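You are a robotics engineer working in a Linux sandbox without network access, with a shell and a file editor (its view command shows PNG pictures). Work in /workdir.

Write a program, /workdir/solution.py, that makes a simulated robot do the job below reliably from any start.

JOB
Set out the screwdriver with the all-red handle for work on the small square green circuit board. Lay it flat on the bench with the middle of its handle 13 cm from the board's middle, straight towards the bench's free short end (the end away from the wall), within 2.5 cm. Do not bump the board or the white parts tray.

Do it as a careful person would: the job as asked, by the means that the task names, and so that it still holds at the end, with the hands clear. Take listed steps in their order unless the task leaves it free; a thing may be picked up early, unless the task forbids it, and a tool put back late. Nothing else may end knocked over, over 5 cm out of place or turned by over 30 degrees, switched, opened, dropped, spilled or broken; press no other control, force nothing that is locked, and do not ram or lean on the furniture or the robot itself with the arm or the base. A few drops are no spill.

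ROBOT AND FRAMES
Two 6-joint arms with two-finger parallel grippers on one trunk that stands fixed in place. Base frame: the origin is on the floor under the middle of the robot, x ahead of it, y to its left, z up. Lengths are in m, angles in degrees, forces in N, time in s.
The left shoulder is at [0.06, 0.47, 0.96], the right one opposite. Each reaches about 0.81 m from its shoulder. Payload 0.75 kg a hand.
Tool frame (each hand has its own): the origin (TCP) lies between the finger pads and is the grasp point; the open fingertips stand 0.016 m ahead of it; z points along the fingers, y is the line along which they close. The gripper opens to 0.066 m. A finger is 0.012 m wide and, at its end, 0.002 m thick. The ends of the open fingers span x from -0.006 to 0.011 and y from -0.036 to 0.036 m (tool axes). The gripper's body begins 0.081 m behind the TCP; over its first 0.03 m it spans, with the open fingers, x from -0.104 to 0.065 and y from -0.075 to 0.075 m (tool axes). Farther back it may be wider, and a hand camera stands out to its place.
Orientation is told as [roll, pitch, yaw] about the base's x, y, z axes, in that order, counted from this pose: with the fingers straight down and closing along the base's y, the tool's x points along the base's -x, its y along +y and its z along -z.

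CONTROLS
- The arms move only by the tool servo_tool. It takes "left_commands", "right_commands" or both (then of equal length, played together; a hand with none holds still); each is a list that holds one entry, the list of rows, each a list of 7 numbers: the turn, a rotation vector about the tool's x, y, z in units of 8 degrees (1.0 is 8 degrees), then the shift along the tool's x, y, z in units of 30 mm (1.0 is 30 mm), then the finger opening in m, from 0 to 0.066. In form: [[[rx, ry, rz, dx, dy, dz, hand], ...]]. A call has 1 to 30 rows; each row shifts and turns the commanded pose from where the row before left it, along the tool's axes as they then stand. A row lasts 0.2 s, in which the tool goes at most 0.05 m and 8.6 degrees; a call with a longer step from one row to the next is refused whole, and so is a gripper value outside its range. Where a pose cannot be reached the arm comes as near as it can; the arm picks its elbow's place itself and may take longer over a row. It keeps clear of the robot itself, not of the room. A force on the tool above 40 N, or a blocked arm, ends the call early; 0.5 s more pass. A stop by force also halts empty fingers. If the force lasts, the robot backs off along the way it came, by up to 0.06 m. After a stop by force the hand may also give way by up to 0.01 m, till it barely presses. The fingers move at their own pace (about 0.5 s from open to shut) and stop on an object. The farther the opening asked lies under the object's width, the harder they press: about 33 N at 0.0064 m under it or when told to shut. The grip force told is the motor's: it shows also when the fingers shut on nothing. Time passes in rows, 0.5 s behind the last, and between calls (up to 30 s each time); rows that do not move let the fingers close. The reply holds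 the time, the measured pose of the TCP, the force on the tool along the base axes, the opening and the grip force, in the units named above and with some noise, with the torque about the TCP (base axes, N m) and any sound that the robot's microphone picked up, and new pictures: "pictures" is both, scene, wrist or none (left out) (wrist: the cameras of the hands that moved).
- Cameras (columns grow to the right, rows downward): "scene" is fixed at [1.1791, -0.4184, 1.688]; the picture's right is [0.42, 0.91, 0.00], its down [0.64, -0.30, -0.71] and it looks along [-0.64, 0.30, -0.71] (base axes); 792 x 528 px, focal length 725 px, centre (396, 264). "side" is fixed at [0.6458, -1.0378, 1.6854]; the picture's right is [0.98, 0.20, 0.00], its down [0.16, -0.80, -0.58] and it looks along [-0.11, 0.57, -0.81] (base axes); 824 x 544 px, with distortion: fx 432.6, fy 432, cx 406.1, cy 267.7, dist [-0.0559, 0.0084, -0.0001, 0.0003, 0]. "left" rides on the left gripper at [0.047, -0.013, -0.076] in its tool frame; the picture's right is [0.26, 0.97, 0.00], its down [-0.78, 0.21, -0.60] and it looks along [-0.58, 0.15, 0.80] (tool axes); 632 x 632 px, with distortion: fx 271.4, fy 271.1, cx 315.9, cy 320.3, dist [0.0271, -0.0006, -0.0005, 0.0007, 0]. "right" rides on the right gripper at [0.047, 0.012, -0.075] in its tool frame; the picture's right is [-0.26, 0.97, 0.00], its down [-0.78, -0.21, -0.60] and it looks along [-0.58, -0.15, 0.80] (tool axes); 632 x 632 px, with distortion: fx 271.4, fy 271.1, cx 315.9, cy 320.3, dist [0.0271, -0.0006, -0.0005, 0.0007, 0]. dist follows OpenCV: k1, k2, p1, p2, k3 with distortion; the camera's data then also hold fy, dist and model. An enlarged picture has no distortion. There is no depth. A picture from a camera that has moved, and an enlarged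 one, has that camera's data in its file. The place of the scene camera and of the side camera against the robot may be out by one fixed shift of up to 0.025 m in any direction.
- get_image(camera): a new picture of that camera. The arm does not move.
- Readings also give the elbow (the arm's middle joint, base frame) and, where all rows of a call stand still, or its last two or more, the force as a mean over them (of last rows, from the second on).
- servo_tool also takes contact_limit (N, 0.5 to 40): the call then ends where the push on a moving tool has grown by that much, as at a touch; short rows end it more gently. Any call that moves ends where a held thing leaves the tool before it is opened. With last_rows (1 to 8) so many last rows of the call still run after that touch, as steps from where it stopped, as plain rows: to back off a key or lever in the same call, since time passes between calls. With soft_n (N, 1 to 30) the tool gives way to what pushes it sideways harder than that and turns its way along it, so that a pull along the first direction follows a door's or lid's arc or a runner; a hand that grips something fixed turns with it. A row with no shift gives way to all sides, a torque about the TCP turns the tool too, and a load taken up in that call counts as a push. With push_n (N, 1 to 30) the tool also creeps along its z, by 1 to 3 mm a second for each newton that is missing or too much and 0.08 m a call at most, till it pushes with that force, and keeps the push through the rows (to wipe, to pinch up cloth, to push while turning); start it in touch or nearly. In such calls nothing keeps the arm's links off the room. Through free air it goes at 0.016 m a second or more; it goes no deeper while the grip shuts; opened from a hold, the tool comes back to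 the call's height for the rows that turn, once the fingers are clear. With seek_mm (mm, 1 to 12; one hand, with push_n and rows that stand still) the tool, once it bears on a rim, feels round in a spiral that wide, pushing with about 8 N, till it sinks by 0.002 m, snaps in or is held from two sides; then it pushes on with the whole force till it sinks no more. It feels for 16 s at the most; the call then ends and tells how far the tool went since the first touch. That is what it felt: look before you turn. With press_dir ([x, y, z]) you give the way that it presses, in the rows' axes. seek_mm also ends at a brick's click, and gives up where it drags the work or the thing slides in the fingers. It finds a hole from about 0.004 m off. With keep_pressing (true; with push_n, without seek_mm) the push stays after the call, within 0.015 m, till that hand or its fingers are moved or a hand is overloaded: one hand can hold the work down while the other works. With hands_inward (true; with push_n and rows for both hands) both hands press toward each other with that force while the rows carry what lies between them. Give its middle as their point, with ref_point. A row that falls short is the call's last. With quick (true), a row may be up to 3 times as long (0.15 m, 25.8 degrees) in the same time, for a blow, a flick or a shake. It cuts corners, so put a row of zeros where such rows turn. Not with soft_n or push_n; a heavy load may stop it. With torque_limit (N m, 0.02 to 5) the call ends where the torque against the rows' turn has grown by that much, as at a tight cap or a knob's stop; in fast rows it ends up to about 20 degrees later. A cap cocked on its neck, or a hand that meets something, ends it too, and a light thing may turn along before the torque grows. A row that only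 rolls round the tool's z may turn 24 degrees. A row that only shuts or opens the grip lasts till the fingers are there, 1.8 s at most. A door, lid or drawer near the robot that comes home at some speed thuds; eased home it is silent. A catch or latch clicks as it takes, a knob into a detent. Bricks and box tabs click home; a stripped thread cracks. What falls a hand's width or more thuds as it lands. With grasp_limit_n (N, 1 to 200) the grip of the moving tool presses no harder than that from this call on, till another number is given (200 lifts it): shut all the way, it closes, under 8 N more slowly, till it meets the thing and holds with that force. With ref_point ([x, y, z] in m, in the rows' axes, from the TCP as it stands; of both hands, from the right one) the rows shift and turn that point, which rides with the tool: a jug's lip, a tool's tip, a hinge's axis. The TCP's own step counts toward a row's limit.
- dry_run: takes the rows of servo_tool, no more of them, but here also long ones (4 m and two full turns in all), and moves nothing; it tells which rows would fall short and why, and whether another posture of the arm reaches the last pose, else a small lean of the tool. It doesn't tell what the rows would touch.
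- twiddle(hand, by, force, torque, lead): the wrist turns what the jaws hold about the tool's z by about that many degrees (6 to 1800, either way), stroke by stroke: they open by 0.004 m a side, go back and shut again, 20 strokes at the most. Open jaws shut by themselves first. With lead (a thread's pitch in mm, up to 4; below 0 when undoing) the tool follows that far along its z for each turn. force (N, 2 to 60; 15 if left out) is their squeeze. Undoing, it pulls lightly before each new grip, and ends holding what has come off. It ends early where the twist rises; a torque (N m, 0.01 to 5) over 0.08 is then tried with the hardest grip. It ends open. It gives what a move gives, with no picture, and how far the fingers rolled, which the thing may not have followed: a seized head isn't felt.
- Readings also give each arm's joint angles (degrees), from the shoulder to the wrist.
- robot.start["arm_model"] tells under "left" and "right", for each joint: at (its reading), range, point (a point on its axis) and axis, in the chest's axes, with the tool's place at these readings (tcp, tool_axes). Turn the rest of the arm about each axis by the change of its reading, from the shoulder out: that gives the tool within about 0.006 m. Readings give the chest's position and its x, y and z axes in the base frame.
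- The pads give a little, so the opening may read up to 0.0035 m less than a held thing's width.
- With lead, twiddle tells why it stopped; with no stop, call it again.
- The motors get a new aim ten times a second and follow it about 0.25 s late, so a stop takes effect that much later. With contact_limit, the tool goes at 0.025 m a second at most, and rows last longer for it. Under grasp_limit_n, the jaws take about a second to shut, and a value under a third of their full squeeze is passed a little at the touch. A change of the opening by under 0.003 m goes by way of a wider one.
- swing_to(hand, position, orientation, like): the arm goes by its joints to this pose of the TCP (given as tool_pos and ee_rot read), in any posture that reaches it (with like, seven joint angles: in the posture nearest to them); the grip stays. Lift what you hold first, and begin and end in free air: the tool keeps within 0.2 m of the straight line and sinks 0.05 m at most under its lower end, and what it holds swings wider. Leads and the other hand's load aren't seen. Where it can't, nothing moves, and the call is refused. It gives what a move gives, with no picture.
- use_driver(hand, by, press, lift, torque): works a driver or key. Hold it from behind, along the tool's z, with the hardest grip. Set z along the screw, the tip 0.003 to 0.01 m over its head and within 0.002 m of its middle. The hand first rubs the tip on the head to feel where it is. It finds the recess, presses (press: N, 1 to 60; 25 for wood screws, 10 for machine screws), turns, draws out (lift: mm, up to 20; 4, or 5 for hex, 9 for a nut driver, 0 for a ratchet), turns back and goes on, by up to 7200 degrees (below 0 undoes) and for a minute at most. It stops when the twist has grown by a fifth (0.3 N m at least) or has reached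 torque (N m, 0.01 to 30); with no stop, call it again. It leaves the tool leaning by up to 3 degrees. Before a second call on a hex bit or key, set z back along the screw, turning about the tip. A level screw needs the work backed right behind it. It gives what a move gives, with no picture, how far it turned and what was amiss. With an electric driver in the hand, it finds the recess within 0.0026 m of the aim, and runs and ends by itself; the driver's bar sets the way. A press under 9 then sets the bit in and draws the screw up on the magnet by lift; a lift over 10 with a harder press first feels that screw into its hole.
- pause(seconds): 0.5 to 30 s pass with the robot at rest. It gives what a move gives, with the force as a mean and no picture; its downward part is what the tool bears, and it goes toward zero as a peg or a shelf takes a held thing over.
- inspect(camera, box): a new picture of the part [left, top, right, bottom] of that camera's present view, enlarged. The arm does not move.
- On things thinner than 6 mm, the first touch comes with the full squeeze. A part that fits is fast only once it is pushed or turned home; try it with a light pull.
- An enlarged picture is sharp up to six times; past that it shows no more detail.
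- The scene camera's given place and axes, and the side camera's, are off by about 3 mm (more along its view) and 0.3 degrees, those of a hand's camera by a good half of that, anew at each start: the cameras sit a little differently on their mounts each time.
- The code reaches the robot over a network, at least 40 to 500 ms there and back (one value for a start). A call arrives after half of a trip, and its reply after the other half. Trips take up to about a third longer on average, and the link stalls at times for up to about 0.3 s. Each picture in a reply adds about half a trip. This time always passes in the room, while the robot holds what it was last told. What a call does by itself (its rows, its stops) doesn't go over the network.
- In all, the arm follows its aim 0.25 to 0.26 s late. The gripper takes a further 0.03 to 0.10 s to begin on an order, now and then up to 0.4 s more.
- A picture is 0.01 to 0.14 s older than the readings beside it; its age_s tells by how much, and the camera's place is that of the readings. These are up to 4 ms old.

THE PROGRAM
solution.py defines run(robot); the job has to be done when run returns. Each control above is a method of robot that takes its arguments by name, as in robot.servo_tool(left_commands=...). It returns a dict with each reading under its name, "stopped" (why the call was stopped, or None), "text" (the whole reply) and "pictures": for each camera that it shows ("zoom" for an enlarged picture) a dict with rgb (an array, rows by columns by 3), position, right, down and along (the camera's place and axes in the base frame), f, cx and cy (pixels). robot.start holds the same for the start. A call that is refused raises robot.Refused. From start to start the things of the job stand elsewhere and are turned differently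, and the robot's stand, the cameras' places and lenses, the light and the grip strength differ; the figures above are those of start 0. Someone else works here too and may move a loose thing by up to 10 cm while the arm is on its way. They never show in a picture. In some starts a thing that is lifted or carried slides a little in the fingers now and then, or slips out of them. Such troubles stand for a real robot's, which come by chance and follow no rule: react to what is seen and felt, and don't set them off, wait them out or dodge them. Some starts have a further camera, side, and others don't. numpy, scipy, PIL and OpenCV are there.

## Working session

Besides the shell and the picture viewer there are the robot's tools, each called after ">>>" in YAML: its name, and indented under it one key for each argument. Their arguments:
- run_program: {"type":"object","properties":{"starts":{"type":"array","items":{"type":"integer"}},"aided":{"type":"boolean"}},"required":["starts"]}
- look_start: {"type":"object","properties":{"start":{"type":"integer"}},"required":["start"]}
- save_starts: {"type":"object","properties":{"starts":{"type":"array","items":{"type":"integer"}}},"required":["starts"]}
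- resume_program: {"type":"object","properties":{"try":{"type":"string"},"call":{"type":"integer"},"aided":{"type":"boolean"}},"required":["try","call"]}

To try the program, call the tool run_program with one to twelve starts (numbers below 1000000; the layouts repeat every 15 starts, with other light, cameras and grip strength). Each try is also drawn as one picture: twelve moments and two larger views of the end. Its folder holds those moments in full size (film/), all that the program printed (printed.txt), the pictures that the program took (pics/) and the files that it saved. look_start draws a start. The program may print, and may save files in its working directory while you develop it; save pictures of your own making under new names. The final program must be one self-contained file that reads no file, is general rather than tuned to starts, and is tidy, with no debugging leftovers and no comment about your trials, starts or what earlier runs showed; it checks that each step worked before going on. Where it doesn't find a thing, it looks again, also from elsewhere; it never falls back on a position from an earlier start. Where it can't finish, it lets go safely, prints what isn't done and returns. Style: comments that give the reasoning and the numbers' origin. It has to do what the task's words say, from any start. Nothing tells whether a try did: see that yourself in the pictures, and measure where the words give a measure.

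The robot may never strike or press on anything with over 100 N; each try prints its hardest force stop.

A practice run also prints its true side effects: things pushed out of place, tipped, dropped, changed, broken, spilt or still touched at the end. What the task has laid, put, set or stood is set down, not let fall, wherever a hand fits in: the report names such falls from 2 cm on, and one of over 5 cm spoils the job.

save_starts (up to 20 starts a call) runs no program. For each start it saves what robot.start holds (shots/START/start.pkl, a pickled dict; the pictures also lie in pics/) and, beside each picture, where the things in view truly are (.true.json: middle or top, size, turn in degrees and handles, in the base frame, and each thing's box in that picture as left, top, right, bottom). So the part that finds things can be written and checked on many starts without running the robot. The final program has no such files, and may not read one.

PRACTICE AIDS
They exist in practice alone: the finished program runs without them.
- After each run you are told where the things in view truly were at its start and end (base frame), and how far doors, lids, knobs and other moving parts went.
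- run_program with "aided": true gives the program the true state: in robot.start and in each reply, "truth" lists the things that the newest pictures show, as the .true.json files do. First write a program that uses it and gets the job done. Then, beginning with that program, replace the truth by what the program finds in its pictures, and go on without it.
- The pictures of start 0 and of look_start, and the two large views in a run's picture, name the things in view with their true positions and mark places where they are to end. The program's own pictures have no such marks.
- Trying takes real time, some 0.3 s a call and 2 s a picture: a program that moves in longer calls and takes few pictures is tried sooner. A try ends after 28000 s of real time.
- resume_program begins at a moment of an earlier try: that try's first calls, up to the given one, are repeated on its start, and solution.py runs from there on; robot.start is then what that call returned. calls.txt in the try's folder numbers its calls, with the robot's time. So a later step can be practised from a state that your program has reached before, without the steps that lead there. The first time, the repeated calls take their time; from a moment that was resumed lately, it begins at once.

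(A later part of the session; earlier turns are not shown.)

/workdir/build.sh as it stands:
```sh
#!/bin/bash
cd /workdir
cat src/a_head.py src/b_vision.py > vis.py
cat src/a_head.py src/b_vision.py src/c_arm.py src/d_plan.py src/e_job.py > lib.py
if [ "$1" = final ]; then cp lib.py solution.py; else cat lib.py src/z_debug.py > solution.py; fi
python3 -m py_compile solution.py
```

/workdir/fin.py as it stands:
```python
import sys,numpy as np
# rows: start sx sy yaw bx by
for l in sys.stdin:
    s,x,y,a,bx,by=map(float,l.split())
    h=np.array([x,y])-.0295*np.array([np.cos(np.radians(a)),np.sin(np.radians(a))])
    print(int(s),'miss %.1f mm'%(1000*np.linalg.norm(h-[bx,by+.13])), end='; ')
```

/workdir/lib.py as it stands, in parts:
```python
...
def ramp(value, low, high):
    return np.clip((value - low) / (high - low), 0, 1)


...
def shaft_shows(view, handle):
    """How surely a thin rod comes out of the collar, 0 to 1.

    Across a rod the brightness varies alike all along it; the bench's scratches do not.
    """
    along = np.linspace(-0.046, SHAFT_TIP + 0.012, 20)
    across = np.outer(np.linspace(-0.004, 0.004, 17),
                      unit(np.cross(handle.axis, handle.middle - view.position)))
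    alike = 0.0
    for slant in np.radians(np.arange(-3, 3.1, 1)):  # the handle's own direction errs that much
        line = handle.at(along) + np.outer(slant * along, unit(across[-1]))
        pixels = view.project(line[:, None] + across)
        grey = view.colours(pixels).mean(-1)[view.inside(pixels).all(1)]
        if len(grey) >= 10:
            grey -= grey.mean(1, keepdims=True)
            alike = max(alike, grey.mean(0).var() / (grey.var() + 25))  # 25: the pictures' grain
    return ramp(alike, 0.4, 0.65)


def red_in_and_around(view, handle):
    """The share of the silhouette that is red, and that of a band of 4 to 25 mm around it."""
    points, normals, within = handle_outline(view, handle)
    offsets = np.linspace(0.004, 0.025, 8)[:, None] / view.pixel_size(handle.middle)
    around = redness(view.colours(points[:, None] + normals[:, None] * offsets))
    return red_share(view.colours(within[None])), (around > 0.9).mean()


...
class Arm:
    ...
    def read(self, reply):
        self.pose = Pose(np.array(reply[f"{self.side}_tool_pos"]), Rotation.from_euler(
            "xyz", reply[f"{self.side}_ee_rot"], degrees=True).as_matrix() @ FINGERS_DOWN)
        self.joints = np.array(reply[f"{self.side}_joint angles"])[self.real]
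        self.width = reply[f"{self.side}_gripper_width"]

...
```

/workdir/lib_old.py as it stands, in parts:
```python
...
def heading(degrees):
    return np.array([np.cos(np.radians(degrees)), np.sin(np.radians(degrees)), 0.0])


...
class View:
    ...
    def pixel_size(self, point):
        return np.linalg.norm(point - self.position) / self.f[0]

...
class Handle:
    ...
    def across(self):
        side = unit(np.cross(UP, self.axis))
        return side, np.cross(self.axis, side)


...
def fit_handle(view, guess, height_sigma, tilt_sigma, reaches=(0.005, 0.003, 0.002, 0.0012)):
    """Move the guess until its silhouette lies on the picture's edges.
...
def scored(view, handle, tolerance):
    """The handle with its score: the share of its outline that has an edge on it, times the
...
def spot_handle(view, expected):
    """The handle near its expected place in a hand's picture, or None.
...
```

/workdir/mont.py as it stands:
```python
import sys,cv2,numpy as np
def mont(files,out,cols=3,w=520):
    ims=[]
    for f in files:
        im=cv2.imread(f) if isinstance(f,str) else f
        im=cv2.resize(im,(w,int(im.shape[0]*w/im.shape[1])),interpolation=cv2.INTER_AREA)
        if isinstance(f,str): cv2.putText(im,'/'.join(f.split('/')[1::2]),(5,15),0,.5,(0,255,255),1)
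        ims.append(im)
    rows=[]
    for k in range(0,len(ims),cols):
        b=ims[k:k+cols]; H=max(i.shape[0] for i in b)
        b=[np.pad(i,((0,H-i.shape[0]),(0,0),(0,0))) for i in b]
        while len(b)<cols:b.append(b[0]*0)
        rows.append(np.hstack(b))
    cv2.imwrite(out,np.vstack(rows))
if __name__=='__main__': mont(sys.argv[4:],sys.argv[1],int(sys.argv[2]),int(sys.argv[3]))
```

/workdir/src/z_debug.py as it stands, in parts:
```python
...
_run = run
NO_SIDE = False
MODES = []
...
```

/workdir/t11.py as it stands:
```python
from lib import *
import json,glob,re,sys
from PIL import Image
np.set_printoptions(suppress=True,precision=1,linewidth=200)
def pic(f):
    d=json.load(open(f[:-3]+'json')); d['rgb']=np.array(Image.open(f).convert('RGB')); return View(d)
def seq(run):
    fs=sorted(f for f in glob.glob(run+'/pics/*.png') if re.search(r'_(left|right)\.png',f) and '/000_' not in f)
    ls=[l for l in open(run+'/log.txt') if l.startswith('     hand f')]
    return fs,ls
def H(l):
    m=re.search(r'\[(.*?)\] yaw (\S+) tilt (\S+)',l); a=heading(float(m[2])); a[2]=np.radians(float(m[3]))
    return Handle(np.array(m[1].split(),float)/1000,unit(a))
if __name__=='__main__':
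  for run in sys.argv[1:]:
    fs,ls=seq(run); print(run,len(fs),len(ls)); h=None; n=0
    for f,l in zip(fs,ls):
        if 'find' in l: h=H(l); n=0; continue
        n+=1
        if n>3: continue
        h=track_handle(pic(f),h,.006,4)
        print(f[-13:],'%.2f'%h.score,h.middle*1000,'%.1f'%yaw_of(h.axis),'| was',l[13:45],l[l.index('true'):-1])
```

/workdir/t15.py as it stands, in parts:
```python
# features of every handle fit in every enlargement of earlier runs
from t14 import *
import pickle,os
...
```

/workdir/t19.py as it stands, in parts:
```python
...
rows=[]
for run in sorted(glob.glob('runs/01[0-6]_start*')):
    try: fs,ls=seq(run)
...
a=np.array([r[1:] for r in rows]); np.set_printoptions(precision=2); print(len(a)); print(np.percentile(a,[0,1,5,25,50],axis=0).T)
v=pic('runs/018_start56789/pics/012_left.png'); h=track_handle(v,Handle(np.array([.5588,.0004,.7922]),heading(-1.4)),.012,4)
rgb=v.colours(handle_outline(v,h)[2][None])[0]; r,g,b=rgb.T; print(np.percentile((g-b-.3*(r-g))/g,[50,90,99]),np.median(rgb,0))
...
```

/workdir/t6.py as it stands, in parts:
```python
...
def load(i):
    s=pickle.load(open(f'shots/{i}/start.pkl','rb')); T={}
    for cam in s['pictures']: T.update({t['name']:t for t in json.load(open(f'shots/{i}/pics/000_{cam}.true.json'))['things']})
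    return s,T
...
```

```bash
cd /workdir; cat > t25.py <<'E'
from t11 import *
import lib_old as O
from multiprocessing import Pool
cv2.setNumThreads(1)
def one(run):
    out=[]
    try: fs,ls=seq(run)
    except Exception: return out
    if len(fs)!=len(ls): return out
    for f,l in zip(fs,ls):
        if 'None' in l: continue
        v=pic(f); h=H(l); tol=2.5*max(.0003,.4*v.pixel_size(h.middle))
        out.append((f,'true',float(l.split()[2]),O.scored(v,h,tol).score,scored(v,h,tol).score))
        if len(out)%3==1:   # where the handle is not: 4 to 5 cm aside
            for s in (.045,-.045):
                g=replace(h,middle=h.middle+s*h.across()[0])
                out.append((f,'false',0,O.fit_handle(v,g,.006,4).score,fit_handle(v,g,.006,4).score))
    return out
with Pool(2) as p: R=sum(p.map(one,sorted(glob.glob('runs/01[0-6]_start*')),1),[])
np.set_printoptions(precision=2)
a=np.array([r[3:] for r in R if r[1]=='true' and r[2]>=.4]); print('true',len(a),np.percentile(a,[0,1,5,25,50],axis=0).T,(a[:,1]-a[:,0]).min())
a=np.array([r[3:] for r in R if r[1]=='true' and r[2]<.4]); print('gone',a.T)
a=np.array([r[3:] for r in R if r[1]=='false']); print('false',len(a),np.percentile(a,[50,90,99,100],axis=0).T)
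print(spot_handle(pic('runs/018_start56789/pics/012_left.png'),Handle(np.array([.5752,.0092,.7917]),heading(.5))))
E
OMP_NUM_THREADS=1 OPENBLAS_NUM_THREADS=1 timeout 570 python t25.py; R=runs/018_start; python mont.py m.png 4 330 ${R}312/pics/011_left.png ${R}313/pics/014_left.png ${R}4516/pics/015_right.png ${R}67891/pics/011_right.png ${R}312/pics/015_left.png ${R}313/pics/017_left.png ${R}4516/pics/017_right.png ${R}67891/pics/016_right.png
```

```text
true 329 [[0.42 0.47 0.68 0.83 0.89]
 [0.42 0.47 0.68 0.83 0.89]] 0.0
gone [[0.   0.   0.33 0.29 0.23 0.31 0.35 0.09 0.   0.   0.   0.   0.38 0.   0.31 0.35 0.37 0.23 0.17 0.28 0.18 0.   0.19 0.07 0.17 0.09 0.12 0.36]
 [0.   0.   0.33 0.29 0.35 0.31 0.35 0.09 0.   0.   0.   0.   0.4  0.   0.31 0.35 0.37 0.23 0.17 0.28 0.18 0.   0.19 0.07 0.17 0.09 0.12 0.36]]
false 714 [[0.   0.   0.19 0.45]
 [0.   0.   0.19 0.46]]
Handle(middle=array([0.56, 0.  , 0.79]), axis=array([ 1.  , -0.02,  0.01]), score=np.float64(0.963321719851061))
```

View /workdir/m.png

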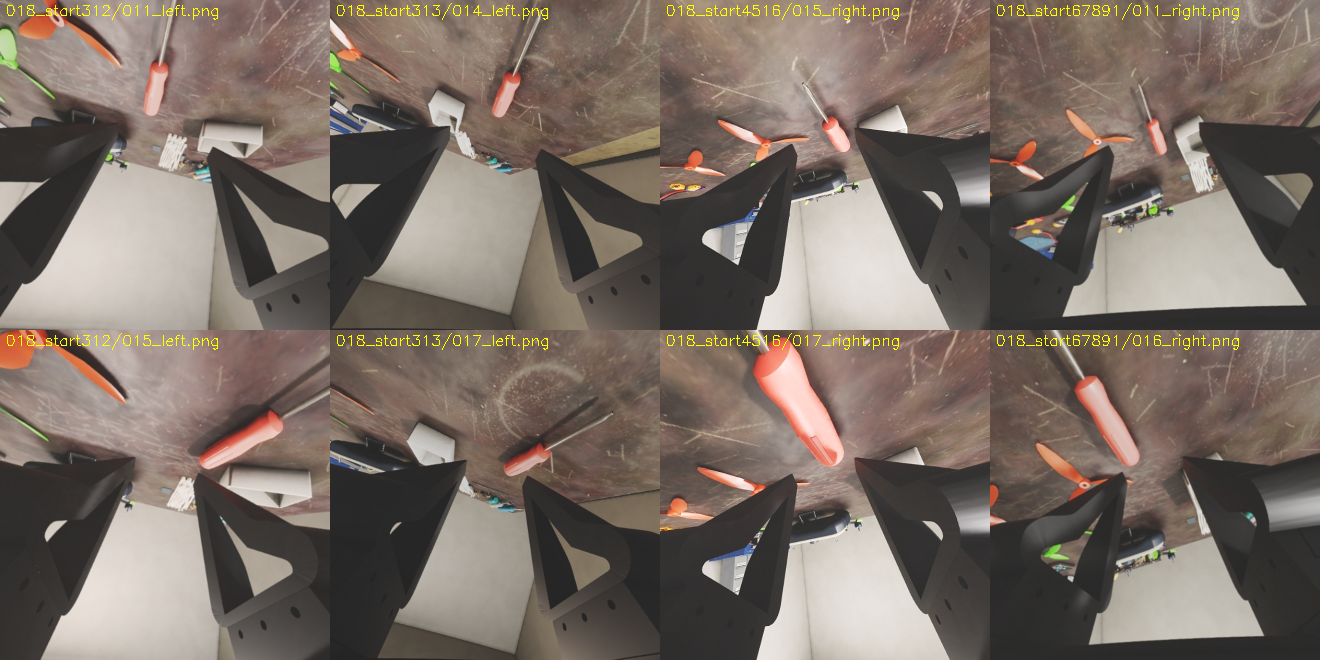

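```bash
cd /workdir; sed -i 's/^NO_SIDE = False/NO_SIDE = True/' src/z_debug.py; ./build.sh; grep -n "^NO_SIDE\|^MODES" solution.py
```

```text
1290:NO_SIDE = True
1291:MODES = []
```

>>> run_program:
  starts: [12345,56789,1002,2023,1011,153]
  aided: true

```text
start 12345: the program ran to its end; ended at 234 s after 130 calls; force stops 0; side effects: none; picture: runs/021_start12345/film.png
truly, at the start (base frame, m): red screwdriver middle [0.586, 0.08, 0.792], turned -180.0 degrees; bare bench edge top [0.425, -0.33, 0.78], turned 90.0 degrees; power board middle [0.396, -0.219, 0.784], turned 90.0 degrees; white parts tray middle [0.728, -0.045, 0.797], turned 179.0 degrees; orange left-turning propeller middle [0.626, -0.15, 0.783], turned -171.0 degrees; orange right-turning propeller middle [0.611, -0.292, 0.783], turned -134.0 degrees
truly, at the end (base frame, m): red screwdriver middle [0.369, -0.105, 0.792], turned -151.0 degrees; bare bench edge top [0.425, -0.33, 0.78], turned 90.0 degrees; power board middle [0.396, -0.219, 0.784], turned 90.0 degrees; white parts tray middle [0.728, -0.045, 0.797], turned 179.0 degrees
truly, parts that move: beeper switch turns from -16 (shut) to 16 (open) degrees: -16 at the start, -16 to -16 on the way, -16 at the end; transmitter model wheel turns from 0 (shut) to 360 (open) degrees: -0 at the start, -0 to -0 on the way, -0 at the end; pitch stick turns from 0 (shut) to 24 (open) degrees: -0.1 at the start, -0.1 to -0.1 on the way, -0.1 at the end; roll stick turns from 0 (shut) to 22 (open) degrees: -0 at the start, -0 to -0 on the way, -0 at the end; transmitter select key slides from 0 (shut) to 1 (open) mm: -0 at the start, -0 to -0 on the way, -0 at the end; arm switch turns from -16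 (shut) to 16 (open) degrees: -16 at the start, -16 to -16 on the way, -16 at the end; transmitter back key slides from 0 (shut) to 1 (open) mm: -0 at the start, -0 to -0 on the way, -0 at the end
mode None
Setback: the screwdriver is no longer in front of the fingers.
Setback: stopped in row 6 (left hand): the held thing left the tool; the commanded pose is now the measured on
Setback: stopped in row 11 (left hand): the held thing left the tool; the commanded pose is now the measured o
Setback: stopped in row 9 (right hand): the held thing left the tool; the commanded pose is now the measured o
Done: the handle's middle lies 2 mm from the goal.

start 56789: the program ran to its end; ended at 88 s after 40 calls; force stops 0; side effects: none; picture: runs/021_start56789/film.png
truly, at the start (base frame, m): red screwdriver middle [0.536, 0.018, 0.792], turned -180.0 degrees; bare bench edge top [0.425, -0.33, 0.78], turned 90.0 degrees; power board middle [0.391, -0.18, 0.784], turned 90.0 degrees; white parts tray middle [0.7, 0.002, 0.797], turned -74.0 degrees
truly, at the end (base frame, m): red screwdriver middle [0.372, -0.04, 0.792], turned 150.0 degrees; bare bench edge top [0.425, -0.33, 0.78], turned 90.0 degrees; power board middle [0.391, -0.18, 0.784], turned 90.0 degrees; white parts tray middle [0.7, 0.002, 0.797], turned -74.0 degrees
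truly, parts that move: beeper switch turns from -16 (shut) to 16 (open) degrees: -16 at the start, -16 to -16 on the way, -16 at the end; transmitter model wheel turns from 0 (shut) to 360 (open) degrees: -0 at the start, -0 to -0 on the way, -0 at the end; pitch stick turns from 0 (shut) to 24 (open) degrees: -0.1 at the start, -0.1 to -0.1 on the way, -0.1 at the end; roll stick turns from 0 (shut) to 22 (open) degrees: -0 at the start, -0 to -0 on the way, -0 at the end; transmitter select key slides from 0 (shut) to 1 (open) mm: -0 at the start, -0 to -0 on the way, -0 at the end
mode None
Done: the handle's middle lies 10 mm from the goal.

start 1002: the program ran to its end; ended at 68 s after 40 calls; force stops 0; side effects: none; picture: runs/021_start1002/film.png
truly, at the start (base frame, m): red screwdriver middle [0.646, 0.157, 0.792], turned -180.0 degrees; bare bench edge top [0.425, -0.13, 0.78], turned 90.0 degrees; power board middle [0.421, -0.052, 0.784], turned 90.0 degrees; white parts tray middle [0.719, 0.297, 0.797], turned -162.0 degrees; orange left-turning propeller middle [0.626, 0.05, 0.783], turned -171.0 degrees; orange right-turning propeller middle [0.611, -0.092, 0.783], turned -134.0 degrees; capacitor middle [0.621, -0.201, 0.79], turned -170.0 degrees; steel tweezers middle [0.822, 0.329, 0.782], turned 96.0 degrees
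truly, at the end (base frame, m): red screwdriver middle [0.389, 0.079, 0.792], turned -178.0 degrees; bare bench edge top [0.425, -0.13, 0.78], turned 90.0 degrees; power board middle [0.421, -0.052, 0.784], turned 90.0 degrees; white parts tray middle [0.719, 0.297, 0.797], turned -162.0 degrees
truly, parts that move: beeper switch turns from -16 (shut) to 16 (open) degrees: -16 at the start, -16 to -16 on the way, -16 at the end; transmitter model wheel turns from 0 (shut) to 360 (open) degrees: -0 at the start, -0 to -0 on the way, -0 at the end; pitch stick turns from 0 (shut) to 24 (open) degrees: -0.1 at the start, -0.1 to -0.1 on the way, -0.1 at the end; roll stick turns from 0 (shut) to 22 (open) degrees: -0 at the start, -0 to -0 on the way, -0 at the end; transmitter select key slides from 0 (shut) to 1 (open) mm: -0 at the start, -0 to -0 on the way, -0 at the end; transmitter back key slides from 0 (shut) to 1 (open) mm: -0 at the start, -0 to -0 on the way, -0 at the end; arm switch turns from -16 (shut) to 16 (open) degrees: -16 at the start, -16 to -16 on the way, -16 at the end
mode None
Done: the handle's middle lies 2 mm from the goal.

start 2023: the program ran to its end; ended at 144 s after 68 calls; force stops 0; side effects: none; picture: runs/021_start2023/film.png
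truly, at the start (base frame, m): red screwdriver middle [0.583, 0.055, 0.792], turned -180.0 degrees; bare bench edge top [0.475, -0.38, 0.78], turned 90.0 degrees; power board middle [0.5, -0.157, 0.784], turned 90.0 degrees; white parts tray middle [0.732, -0.041, 0.797], turned 83.0 degrees; orange left-turning propeller middle [0.676, -0.2, 0.783], turned -171.0 degrees
truly, at the end (base frame, m): red screwdriver middle [0.471, -0.025, 0.792], turned 172.0 degrees; bare bench edge top [0.475, -0.38, 0.78], turned 90.0 degrees; power board middle [0.5, -0.157, 0.784], turned 90.0 degrees; white parts tray middle [0.732, -0.041, 0.797], turned 83.0 degrees
truly, parts that move: beeper switch turns from -16 (shut) to 16 (open) degrees: -16 at the start, -16 to -16 on the way, -16 at the end; transmitter model wheel turns from 0 (shut) to 360 (open) degrees: -0 at the start, -0 to -0 on the way, -0 at the end; pitch stick turns from 0 (shut) to 24 (open) degrees: -0.1 at the start, -0.1 to -0.1 on the way, -0.1 at the end; roll stick turns from 0 (shut) to 22 (open) degrees: -0 at the start, -0 to -0 on the way, -0 at the end
mode None
Setback: the screwdriver has slipped out of the fingers.
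Setback: stopped in row 1 (left hand): the held thing left the tool; the commanded pose is now the measured on
Done: the handle's middle lies 3 mm from the goal.

start 1011: the program ran to its end; ended at 69 s after 38 calls; force stops 0; side effects: none; picture: runs/021_start1011/film.png
truly, at the start (base frame, m): red screwdriver middle [0.554, 0.154, 0.792], turned -180.0 degrees; bare bench edge top [0.425, -0.28, 0.78], turned 90.0 degrees; power board middle [0.417, -0.216, 0.784], turned 90.0 degrees; white parts tray middle [0.728, 0.042, 0.797], turned -9.0 degrees; orange right-turning propeller middle [0.611, -0.242, 0.783], turned -134.0 degrees; orange left-turning propeller middle [0.626, -0.1, 0.783], turned -171.0 degrees; capacitor middle [0.621, -0.351, 0.79], turned -170.0 degrees
truly, at the end (base frame, m): red screwdriver middle [0.4, -0.069, 0.792], turned 129.0 degrees; bare bench edge top [0.425, -0.28, 0.78], turned 90.0 degrees; power board middle [0.417, -0.216, 0.784], turned 90.0 degrees; white parts tray middle [0.728, 0.042, 0.797], turned -9.0 degrees
truly, parts that move: beeper switch turns from -16 (shut) to 16 (open) degrees: -16 at the start, -16 to -16 on the way, -16 at the end; transmitter model wheel turns from 0 (shut) to 360 (open) degrees: -0 at the start, -0 to -0 on the way, -0 at the end; arm switch turns from -16 (shut) to 16 (open) degrees: -16 at the start, -16 to -16 on the way, -16 at the end
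mode None
Done: the handle's middle lies 7 mm from the goal.

start 153: the program ran to its end; ended at 74 s after 40 calls; force stops 0; side effects: none; picture: runs/021_start153/film.png
truly, at the start (base frame, m): red screwdriver middle [0.585, 0.114, 0.792], turned -180.0 degrees; bare bench edge top [0.425, -0.28, 0.78], turned 90.0 degrees; power board middle [0.375, -0.145, 0.784], turned 90.0 degrees; white parts tray middle [0.707, 0.017, 0.797], turned 70.0 degrees; orange left-turning propeller middle [0.626, -0.1, 0.783], turned -171.0 degrees; orange right-turning propeller middle [0.611, -0.242, 0.783], turned -134.0 degrees; capacitor middle [0.621, -0.351, 0.79], turned -170.0 degrees
truly, at the end (base frame, m): red screwdriver middle [0.357, 0.012, 0.792], turned 128.0 degrees; bare bench edge top [0.425, -0.28, 0.78], turned 90.0 degrees; power board middle [0.375, -0.145, 0.784], turned 90.0 degrees; white parts tray middle [0.707, 0.017, 0.797], turned 70.0 degrees
truly, parts that move: beeper switch turns from -16 (shut) to 16 (open) degrees: -16 at the start, -16 to -16 on the way, -16 at the end
mode None
Done: the handle's middle lies 4 mm from the goal.
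```

```bash
cd /workdir; python fin.py <<'E'
12345 .369 -.105 -151 .396 -.219
56789 .372 -.04 150 .391 -.18
1002 .389 .079 -178 .421 -.052
2023 .471 -.025 172 .5 -.157
1011 .4 -.069 129 .417 -.216
153 .357 .012 128 .375 -.145
E
echo; for s in 12345 2023; do echo == $s; grep -E -B3 "STOP|slipped" runs/021_start$s/log.txt | cut -c1-150; grep -E "plan_grip|handle scene" runs/021_start$s/log.txt | cut -c1-150; done
```

```text
12345 miss 2.1 mm; 56789 miss 8.1 mm; 1002 miss 3.2 mm; 2023 miss 2.1 mm; 1011 miss 6.1 mm; 153 miss 3.8 mm; 
== 12345
  60 move err [-0.2 -0.2  0.2] F 22 w 0.0439 (0.0s)
     hand fit 0.94 [621.9 122.1 793. ] yaw -11.1 tilt 1.8  true [620.3 135.9 792. ] 174.0 0
  62 move err [ 0.3 -0.2 -0.3] F 22 w 0.0439 (0.0s)
   STOP servo_tool stopped in row 6 (left hand): the held thing left the tool; the commanded pose is now the measured one
--
 111 move err [ 0.8  0.1 -0. ] F 4 w 0.0253 (0.0s)
     hand fit 0.87 [621.   87.2 819.3] yaw -11.7 tilt 2.8  true [620.4 103.4 816. ] 175.0 120
 111 board scene 0.95 [ 413.7 -208.   788.4] (0.3s)
   STOP servo_tool stopped in row 11 (left hand): the held thing left the tool; the commanded pose is now the measured one
--
 155 move err [0.4 0.1 3.6] F 11 w 0.0028 (0.0s)
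     hand fit 0.06 [573.6  40.8 821.6] yaw 6.1 tilt -3.8  true [591.4  38.1 820. ] -176.0 120
 155 board scene 0.83 [ 417.6 -212.3  792.1] (0.2s)
   STOP servo_tool stopped in row 9 (right hand): the held thing left the tool; the commanded pose is now the measured one
   7 handle scene 0.42 [634.5  96.3 799.8] yaw 2.6 tilt 0.0 true [615.5  80.  792. ] -180.0 0 (4.6s)
   7 plan_grip left Grip(way=1, pitch=44, roll=-8, along=-0.004, skew=0) st 0.561 (0.5s)
  39 handle scene 0.41 [638.7 152.9 799.7] yaw -3.6 tilt 0.0 true [620.3 135.9 792. ] 174.0 0 (3.4s)
  39 plan_grip left Grip(way=1, pitch=40, roll=0, along=-0.004, skew=0) st 0.548 (0.4s)
  75 handle scene 0.41 [637.7 122.4 799.7] yaw -2.6 tilt 0.0 true [619.4 106.4 792. ] 175.0 120 (4.6s)
  75 plan_grip left Grip(way=1, pitch=44, roll=0, along=-0.004, skew=0) st 0.560 (0.6s)
 124 handle scene 0.61 [607.7  56.6 799.6] yaw 12.2 tilt 0.0 true [590.4  38.6 792. ] -175.0 120 (3.8s)
 124 plan_grip right Grip(way=1, pitch=44, roll=0, along=-0.07, skew=0) st 0.557 (1.1s)
 168 handle scene 0.58 [583.2  37.8 799.5] yaw 15.8 tilt 0.0 true [566.1  19.6 792. ] -171.0 120 (4.0s)
 168 plan_grip right Grip(way=1, pitch=48, roll=8, along=-0.004, skew=0) st 0.563 (0.5s)
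 231 handle scene 0.57 [413.6 -78.4 799.7] yaw 28.9 tilt 0.0 true [394.8 -90.7 792. ] -151.0 120 (4.0s)
== 2023
     hand fit 0.93 [611.4  54.1 793. ] yaw -1.5 tilt 1.0  true [612.5  55.  792. ] -180.0 0
  40 move err [ 0.3 -0.4 -1.4] F 26 w 0.0442 (0.0s)
  44 move err [ 0.2  2.1 -1.3] F 24 w 0.0002 (0.0s)
Setback: the screwdriver has slipped out of the fingers.
   STOP servo_tool stopped in row 1 (left hand): the held thing left the tool; the commanded pose is now the measured one
   7 handle scene 0.59 [600.8  60.  800.9] yaw 0.1 tilt 0.0 true [612.5  55.  792. ] -180.0 0 (5.5s)
   7 plan_grip left Grip(way=1, pitch=44, roll=-8, along=-0.004, skew=0) st 0.556 (0.7s)
  62 handle scene 0.57 [599.5  69.2 801.2] yaw 0.5 tilt 0.0 true [611.5  65.  792. ] -180.0 0 (4.9s)
  62 plan_grip left Grip(way=1, pitch=44, roll=-8, along=-0.004, skew=0) st 0.561 (0.8s)
 140 handle scene 0.56 [488.1 -24.7 800.8] yaw -7.7 tilt 0.0 true [500.2 -29.1 792. ] 172.0 0 (3.5s)
```

```bash
cd /workdir; cp lib.py lib_old.py; python - <<'E'
def sub(f, a, b):
    s=open(f).read(); assert s.count(a)==1,(f,a,s.count(a)); open(f,'w').write(s.replace(a,b))
sub('src/b_vision.py',"np.radians(np.arange(-3, 3.1, 1)):  # the handle's own direction errs that much","np.radians(np.arange(-6, 7)):  # half an outline gives the direction no better")
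E
./build.sh final; cat > t26.py <<'E'
from t11 import *
import lib_old as O, lib as N, pickle
def merit(M,v,h):
    i,a=M.red_in_and_around(v,h); return h.score+(.2+.4*i)*M.shaft_shows(v,h)-.5*ramp(a,.03,.08)
acc={r[0]:r[4] for r in pickle.load(open('f4.pkl','rb'))}
rows=[]
for f,cam,c,gs,x in pickle.load(open('feat.pkl','rb'))+pickle.load(open('feat21.pkl','rb')):
    if cam not in('scene','side'): continue
    v=pic(f); hs=[Handle(*k['h'],k['score']) for k in x]; hs=[scored(v,h,2.5*max(.0003,.4*v.pixel_size(h.middle))) for h in hs]
    o=[merit(O,v,h) for h in hs]; n=[merit(N,v,h) for h in hs]; k=int(np.argmax(o))
    rows.append((f[5:-9],o[k],n[k],o[1-k],n[1-k]))
a=np.array([r[1:] for r in rows]); good=a[:,0]>.8; np.set_printoptions(precision=2)
print('true old',np.sort(a[good,0])[:8],'new',np.sort(a[good,1])[:8]); print('margin to wrong way old',np.sort(a[good,0]-a[good,2])[:5],'new',np.sort(a[good,1]-a[good,3])[:5])
print('false old',np.sort(a[~good][:,[0,2]].max(1))[-6:],'new',np.sort(a[~good][:,[1,3]].max(1))[-6:])
E
export OMP_NUM_THREADS=1 OPENBLAS_NUM_THREADS=1; sed -i 's/^from t14 import \*/from t14 import */' t15.py; python t15.py 21 feat21.pkl; python t26.py
```

```text
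21
true old [0.92 0.98 0.99 0.99 0.99 1.1  1.11 1.13] new [0.92 0.98 0.99 0.99 0.99 1.1  1.11 1.13]
margin to wrong way old [0.15 0.31 0.33 0.33 0.33] new [0.07 0.12 0.15 0.31 0.32]
false old [0.54 0.54 0.54 0.55 0.56 0.57] new [0.54 0.54 0.54 0.55 0.56 0.57]
```

```bash
cd /workdir; python - <<'E'
def sub(f, a, b):
    s=open(f).read(); assert s.count(a)==1,(f,a,s.count(a)); open(f,'w').write(s.replace(a,b))
sub('src/b_vision.py',"np.radians(np.arange(-6, 7)):  # half an outline gives the direction no better","np.radians(np.arange(-3, 4)):  # the handle's own direction errs that much")
E
sed -i "s/^MODES = .*/MODES = ['hand']/" src/z_debug.py; ./build.sh; grep -n "^NO_SIDE\|^MODES" solution.py
```

```text
1290:NO_SIDE = True
1291:MODES = ['hand']
```

>>> run_program:
  starts: [1004,1005,1013]
  aided: true

```text
start 1004: the program ran to its end; ended at 103 s after 52 calls; force stops 0; side effects: none; picture: runs/022_start1004/film.png
truly, at the start (base frame, m): red screwdriver middle [0.536, 0.018, 0.792], turned -180.0 degrees; bare bench edge top [0.425, -0.33, 0.78], turned 90.0 degrees; power board middle [0.391, -0.18, 0.784], turned 90.0 degrees; white parts tray middle [0.7, 0.002, 0.797], turned -74.0 degrees; orange left-turning propeller middle [0.626, -0.15, 0.783], turned -171.0 degrees; orange right-turning propeller middle [0.611, -0.292, 0.783], turned -134.0 degrees
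truly, at the end (base frame, m): red screwdriver middle [0.364, -0.022, 0.792], turned 140.0 degrees; bare bench edge top [0.425, -0.33, 0.78], turned 90.0 degrees; power board middle [0.391, -0.18, 0.784], turned 90.0 degrees; white parts tray middle [0.7, 0.002, 0.797], turned -74.0 degrees
truly, parts that move: beeper switch turns from -16 (shut) to 16 (open) degrees: -16 at the start, -16 to -16 on the way, -16 at the end; transmitter model wheel turns from 0 (shut) to 360 (open) degrees: -0 at the start, -0 to -0 on the way, -0 at the end; pitch stick turns from 0 (shut) to 24 (open) degrees: -0.1 at the start, -0.1 to -0.1 on the way, -0.1 at the end; roll stick turns from 0 (shut) to 22 (open) degrees: -0 at the start, -0 to -0 on the way, -0 at the end; transmitter select key slides from 0 (shut) to 1 (open) mm: -0 at the start, -0 to -0 on the way, -0 at the end
mode hand
Done: the handle's middle lies 10 mm from the goal.

start 1005: the program ran to its end; ended at 273 s after 121 calls; force stops 0; side effects: none; picture: runs/022_start1005/film.png
truly, at the start (base frame, m): red screwdriver middle [0.586, 0.08, 0.792], turned -180.0 degrees; bare bench edge top [0.425, -0.33, 0.78], turned 90.0 degrees; power board middle [0.396, -0.219, 0.784], turned 90.0 degrees; white parts tray middle [0.728, -0.045, 0.797], turned 179.0 degrees; orange left-turning propeller middle [0.626, -0.15, 0.783], turned -171.0 degrees; orange right-turning propeller middle [0.611, -0.292, 0.783], turned -134.0 degrees
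truly, at the end (base frame, m): red screwdriver middle [0.375, -0.068, 0.792], turned 139.0 degrees; bare bench edge top [0.425, -0.33, 0.78], turned 90.0 degrees; power board middle [0.396, -0.219, 0.784], turned 90.0 degrees; white parts tray middle [0.728, -0.045, 0.797], turned 179.0 degrees
truly, parts that move: transmitter model wheel turns from 0 (shut) to 360 (open) degrees: -0 at the start, -0 to -0 on the way, -0 at the end; transmitter select key slides from 0 (shut) to 1 (open) mm: -0 at the start, -0 to -0 on the way, -0 at the end; pitch stick turns from 0 (shut) to 24 (open) degrees: -0.1 at the start, -0.1 to -0.1 on the way, -0.1 at the end; roll stick turns from 0 (shut) to 22 (open) degrees: -0 at the start, -0 to -0 on the way, -0 at the end; beeper switch turns from -16 (shut) to 16 (open) degrees: -16 at the start, -16 to -16 on the way, -16 at the end
mode hand
Done: the handle's middle lies 3 mm from the goal.

start 1013: the program ran to its end; ended at 133 s after 60 calls; force stops 0; side effects: none; picture: runs/022_start1013/film.png
truly, at the start (base frame, m): red screwdriver middle [0.61, 0.074, 0.792], turned -180.0 degrees; bare bench edge top [0.475, -0.33, 0.78], turned 90.0 degrees; power board middle [0.489, -0.124, 0.784], turned 90.0 degrees; white parts tray middle [0.786, -0.001, 0.797], turned 180.0 degrees; orange left-turning propeller middle [0.676, -0.15, 0.783], turned -171.0 degrees; orange right-turning propeller middle [0.661, -0.292, 0.783], turned -134.0 degrees
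truly, at the end (base frame, m): red screwdriver middle [0.447, 0.008, 0.792], turned -178.0 degrees; bare bench edge top [0.475, -0.33, 0.78], turned 90.0 degrees; power board middle [0.489, -0.124, 0.784], turned 90.0 degrees; white parts tray middle [0.786, -0.001, 0.797], turned 180.0 degrees
truly, parts that move: beeper switch turns from -16 (shut) to 16 (open) degrees: -16 at the start, -16 to -16 on the way, -16 at the end; transmitter model wheel turns from 0 (shut) to 360 (open) degrees: -0 at the start, -0 to -0 on the way, -0 at the end
mode hand
Done: the handle's middle lies 12 mm from the goal.
```

```bash
cd /workdir; python fin.py <<'E'
1004 .364 -.022 140 .391 -.18
1005 .375 -.068 139 .396 -.219
1013 .447 .008 -178 .489 -.124
E
echo; for s in 1004 1005 1013; do echo == $s; grep -E "survey| handle |board (left|right)" runs/022_start$s/log.txt | cut -c1-125 | head -14; done
sed -i "s/^MODES = .*/MODES = []/; s/^NO_SIDE = True/NO_SIDE = False/" src/z_debug.py; ./build.sh final; python lint.py solution.py; diff <(cat src_v3/[a-e]_*.py) solution.py | grep '^>' | cut -c1-115
```

```text
1004 miss 10.1 mm; 1005 miss 2.1 mm; 1013 miss 12.9 mm; 
== 1004
  10 board left None (1.5s)
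  21 board right 0.95 [ 376.9 -182.3  772.7] (0.7s)
  21 handle right 0.72 [560.7   8.4 784.4] yaw -2.9 tilt 0.0 true [565.5  18.  792. ] -180.0 0 (7.1s)
  38 survey miss 192.9 way 89.7 tray 0.87 [ 868.8 -187.   772.7] (13.5s)
  99 handle scene 1.00 [393.6 -55.7 798.8] yaw -40.0 tilt 0.0 true [386.6 -41.  792. ] 140.0 0 (3.5s)
  99 survey miss 9.6 way 89.7 tray 1.00 [708.4 -13.4 787.1] (7.6s)
== 1005
  10 board left None (1.9s)
  22 board right 0.95 [ 391.1 -215.8  775.7] (0.9s)
  22 handle right 0.56 [598.7  91.6 787.4] yaw 0.4 tilt 0.0 true [615.5  80.  792. ] -180.0 0 (5.5s)
  41 board left 0.73 [ 398.4 -199.1  740.3] (0.7s)
  41 handle left 0.92 [637.9  88.7 752. ] yaw -4.0 tilt 0.0 true [615.5  80.  792. ] -180.0 0 (7.2s)
  60 board right 0.96 [ 391.  -213.7  778.2] (0.7s)
  60 handle right None true [615.5  80.  792. ] -180.0 0 (15.7s)
  88 board left 0.85 [ 412.8 -207.6  746.8] (1.0s)
  88 handle left 0.96 [646.7  88.5 758.5] yaw -3.2 tilt 0.0 true [615.5  80.  792. ] -180.0 0 (7.5s)
 109 board right 0.95 [ 394.1 -216.3  775.7] (0.8s)
 109 handle right 0.93 [604.8  94.  787.4] yaw 2.5 tilt 0.0 true [615.5  80.  792. ] -180.0 0 (7.2s)
 126 survey miss 277.0 way 89.8 tray 0.78 [717.4 -25.2 775.7] (61.2s)
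 197 handle scene 0.97 [ 427.3 -116.3  801.3] yaw -44.5 tilt 0.0 true [ 417.2 -102.5  792. ] 136.0 0 (4.0s)
 197 survey miss 26.4 way 89.8 tray 1.00 [737.9 -60.3 789.6] (7.5s)
== 1013
  10 board left 0.90 [ 467.4 -122.3  756.4] (0.9s)
  10 handle left 0.82 [632.9  68.8 768.1] yaw -4.9 tilt 0.0 true [639.5  74.  792. ] -180.0 0 (5.9s)
  28 board right 0.83 [ 491.6 -113.1  783.5] (0.8s)
  28 handle right 0.61 [595.2  65.9 795.2] yaw -113.6 tilt 0.0 true [639.5  74.  792. ] -180.0 0 (9.0s)
  49 board left 0.93 [ 466.1 -122.8  758.9] (0.9s)
  49 handle left 0.97 [630.7  68.3 770.6] yaw -4.9 tilt 0.0 true [639.5  74.  792. ] -180.0 0 (6.0s)
  63 survey miss 175.5 way 90.0 tray 0.85 [782.4 -23.3 758.9] (31.8s)
 128 handle scene 1.00 [471.8  13.5 792.2] yaw 2.1 tilt 0.0 true [476.5   9.  792. ] -178.0 0 (4.1s)
 128 survey miss 12.0 way 90.0 tray 0.95 [779.3   2.3 780.5] (7.9s)
word 526 0.6 m or more of it show, while the arms' outlines run straight for 0.4 m at most.
1285 lines
> the fingers, whatever the joint readings say. The job is a loop: look, choose an arm and a
> grip that keep clear of the board and the tray, carry the screwdriver low, lower it until
> it lies, fold the arms away and look again, until it is measured to lie at the goal. A step
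> that fails its check ends the round, and the next one starts from what is seen then.
> BENCH_Z = 0.78  # for each camera, the apparent size of the board or the handle corrects it
> # How far the bench's height and tilt may be off in a camera's frame. A fixed camera's height
> # is taken from the board; a hand's camera shares the errors of the arm's readings.
> FIXED_SIGMAS = (0.001, 0.3)
> HAND_SIGMAS = (0.012, 4)
> 
> 
> def red_share(rgb):
>     """The share of the colours that is red, not counting up to four fifths that are bleached."""
>     red = redness(rgb)
>     bleached = (1 - red) * (rgb[..., 0] > 235)
>     return red.mean() / max(1 - bleached.mean(), 0.2)
> 
> 
>     # A highlight has the light's own colour, in which B may lack a tenth.
>     fitting = (r > g - 12) & (0.9 * g - b < 0.3 * (r - g) + 8) & (r > 0.3 * np.percentile(r, 90))
>     return replace(handle, score=outlined.mean() * fitting.mean() * ramp(red_share(rgb), 0.05, 0.16))
>     best *= ramp(cv2.GaussianBlur(redness(rgb), (0, 0), 0.012 / step), 0.01, 0.07)[inner]
>     for slant in np.radians(np.arange(-3, 4)):  # the handle's own direction errs that much
> def red_in_and_around(view, handle):
>     """The share of the silhouette that is red, and that of a band of 4 to 25 mm around it."""
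>     points, normals, within = handle_outline(view, handle)
>     offsets = np.linspace(0.004, 0.025, 8)[:, None] / view.pixel_size(handle.middle)
>     around = redness(view.colours(points[:, None] + normals[:, None] * offsets))
>     return red_share(view.colours(within[None])), (around > 0.9).mean()
> 
> def find_handle(view, centre, height_sigma, tilt_sigma):
>     """The screwdriver's handle, lying at centre's height and within 0.04 of it, or None.
> 
>     Against the light its long sides vanish in glare and shadow and leave 0.4 of the outline,
>     while the handle taken the wrong way round can match 0.7. So below 0.8 a shaft has to
>     show. Any straight edge may pass for one, so it counts little beside a red lead, which
>     fills a fifth of the silhouette, and not beside a red case, which spills over it.
>         inside, around = red_in_and_around(view, handle)
>         return (handle.score + (0.2 + 0.4 * inside) * shaft_shows(view, handle)
>                 - 0.5 * ramp(around, 0.03, 0.08))
>     fits = [fit_handle(view, replace(guess, axis=way * guess.axis), height_sigma, tilt_sigma)
>     return max((fit for fit in fits if fit.score > 0.2 and merit(fit) > 0.8), key=merit, default=None)
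>     The shaft may leave that picture, so the handle is taken the expected way round.
>     guesses = [guess for by in (0, -1, 1)
>                for guess in handle_candidates(view, expected.middle + by * HAND_SIGMAS[0] * UP, 0.06)]
>         handle = track_handle(view, replace(guess, axis=way * guess.axis), *HAND_SIGMAS)
>         The figures are the arm's calibration in free air. The shoulder's friction grows with
>         its load: lifting a stretched arm, it trails by 2 degrees, which leaves the tool 2 cm low.
>         if bound == np.inf or len(plans) == 3:  # the rest start from a higher cost
> # A fixed camera's tilt and pixels make the measured miss err by up to 0.007, so a measured
> # 0.012 is safely within the tolerance.
> ROUNDS = 15  # one does the job; the others are for slips and for things being moved
>         tile, sigmas = (0.15, HAND_SIGMAS) if self.camera in ("left", "right") else (0.3, FIXED_SIGMAS)
>             seen = find_handle(self.enlarged(guess.middle), guess.middle, *sigmas)
>             if seen:
>                 middle = np.r_[seen.middle[:2], height + HANDLE_RADIUS]
>                 return Handle(middle, heading(yaw_of(seen.axis)), seen.score)
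>         for count, look in enumerate(self.looks()):
>             # A whole rim scores nearly 1, and other pale things lack part of a side. Glare can
>             # hide that much too, so each further look asks less. Of two rims, the nearer matters.
>             rims = [box for box in look.trays(between, 0.4) if box.score > max(0.85 - 0.03 * count, 0.7)]
>             tray = max(rims, key=lambda box: box.score - 0.2 * box.gap(handle.middle), default=None)
>     @staticmethod
>     def lay_down(arm, above):
```

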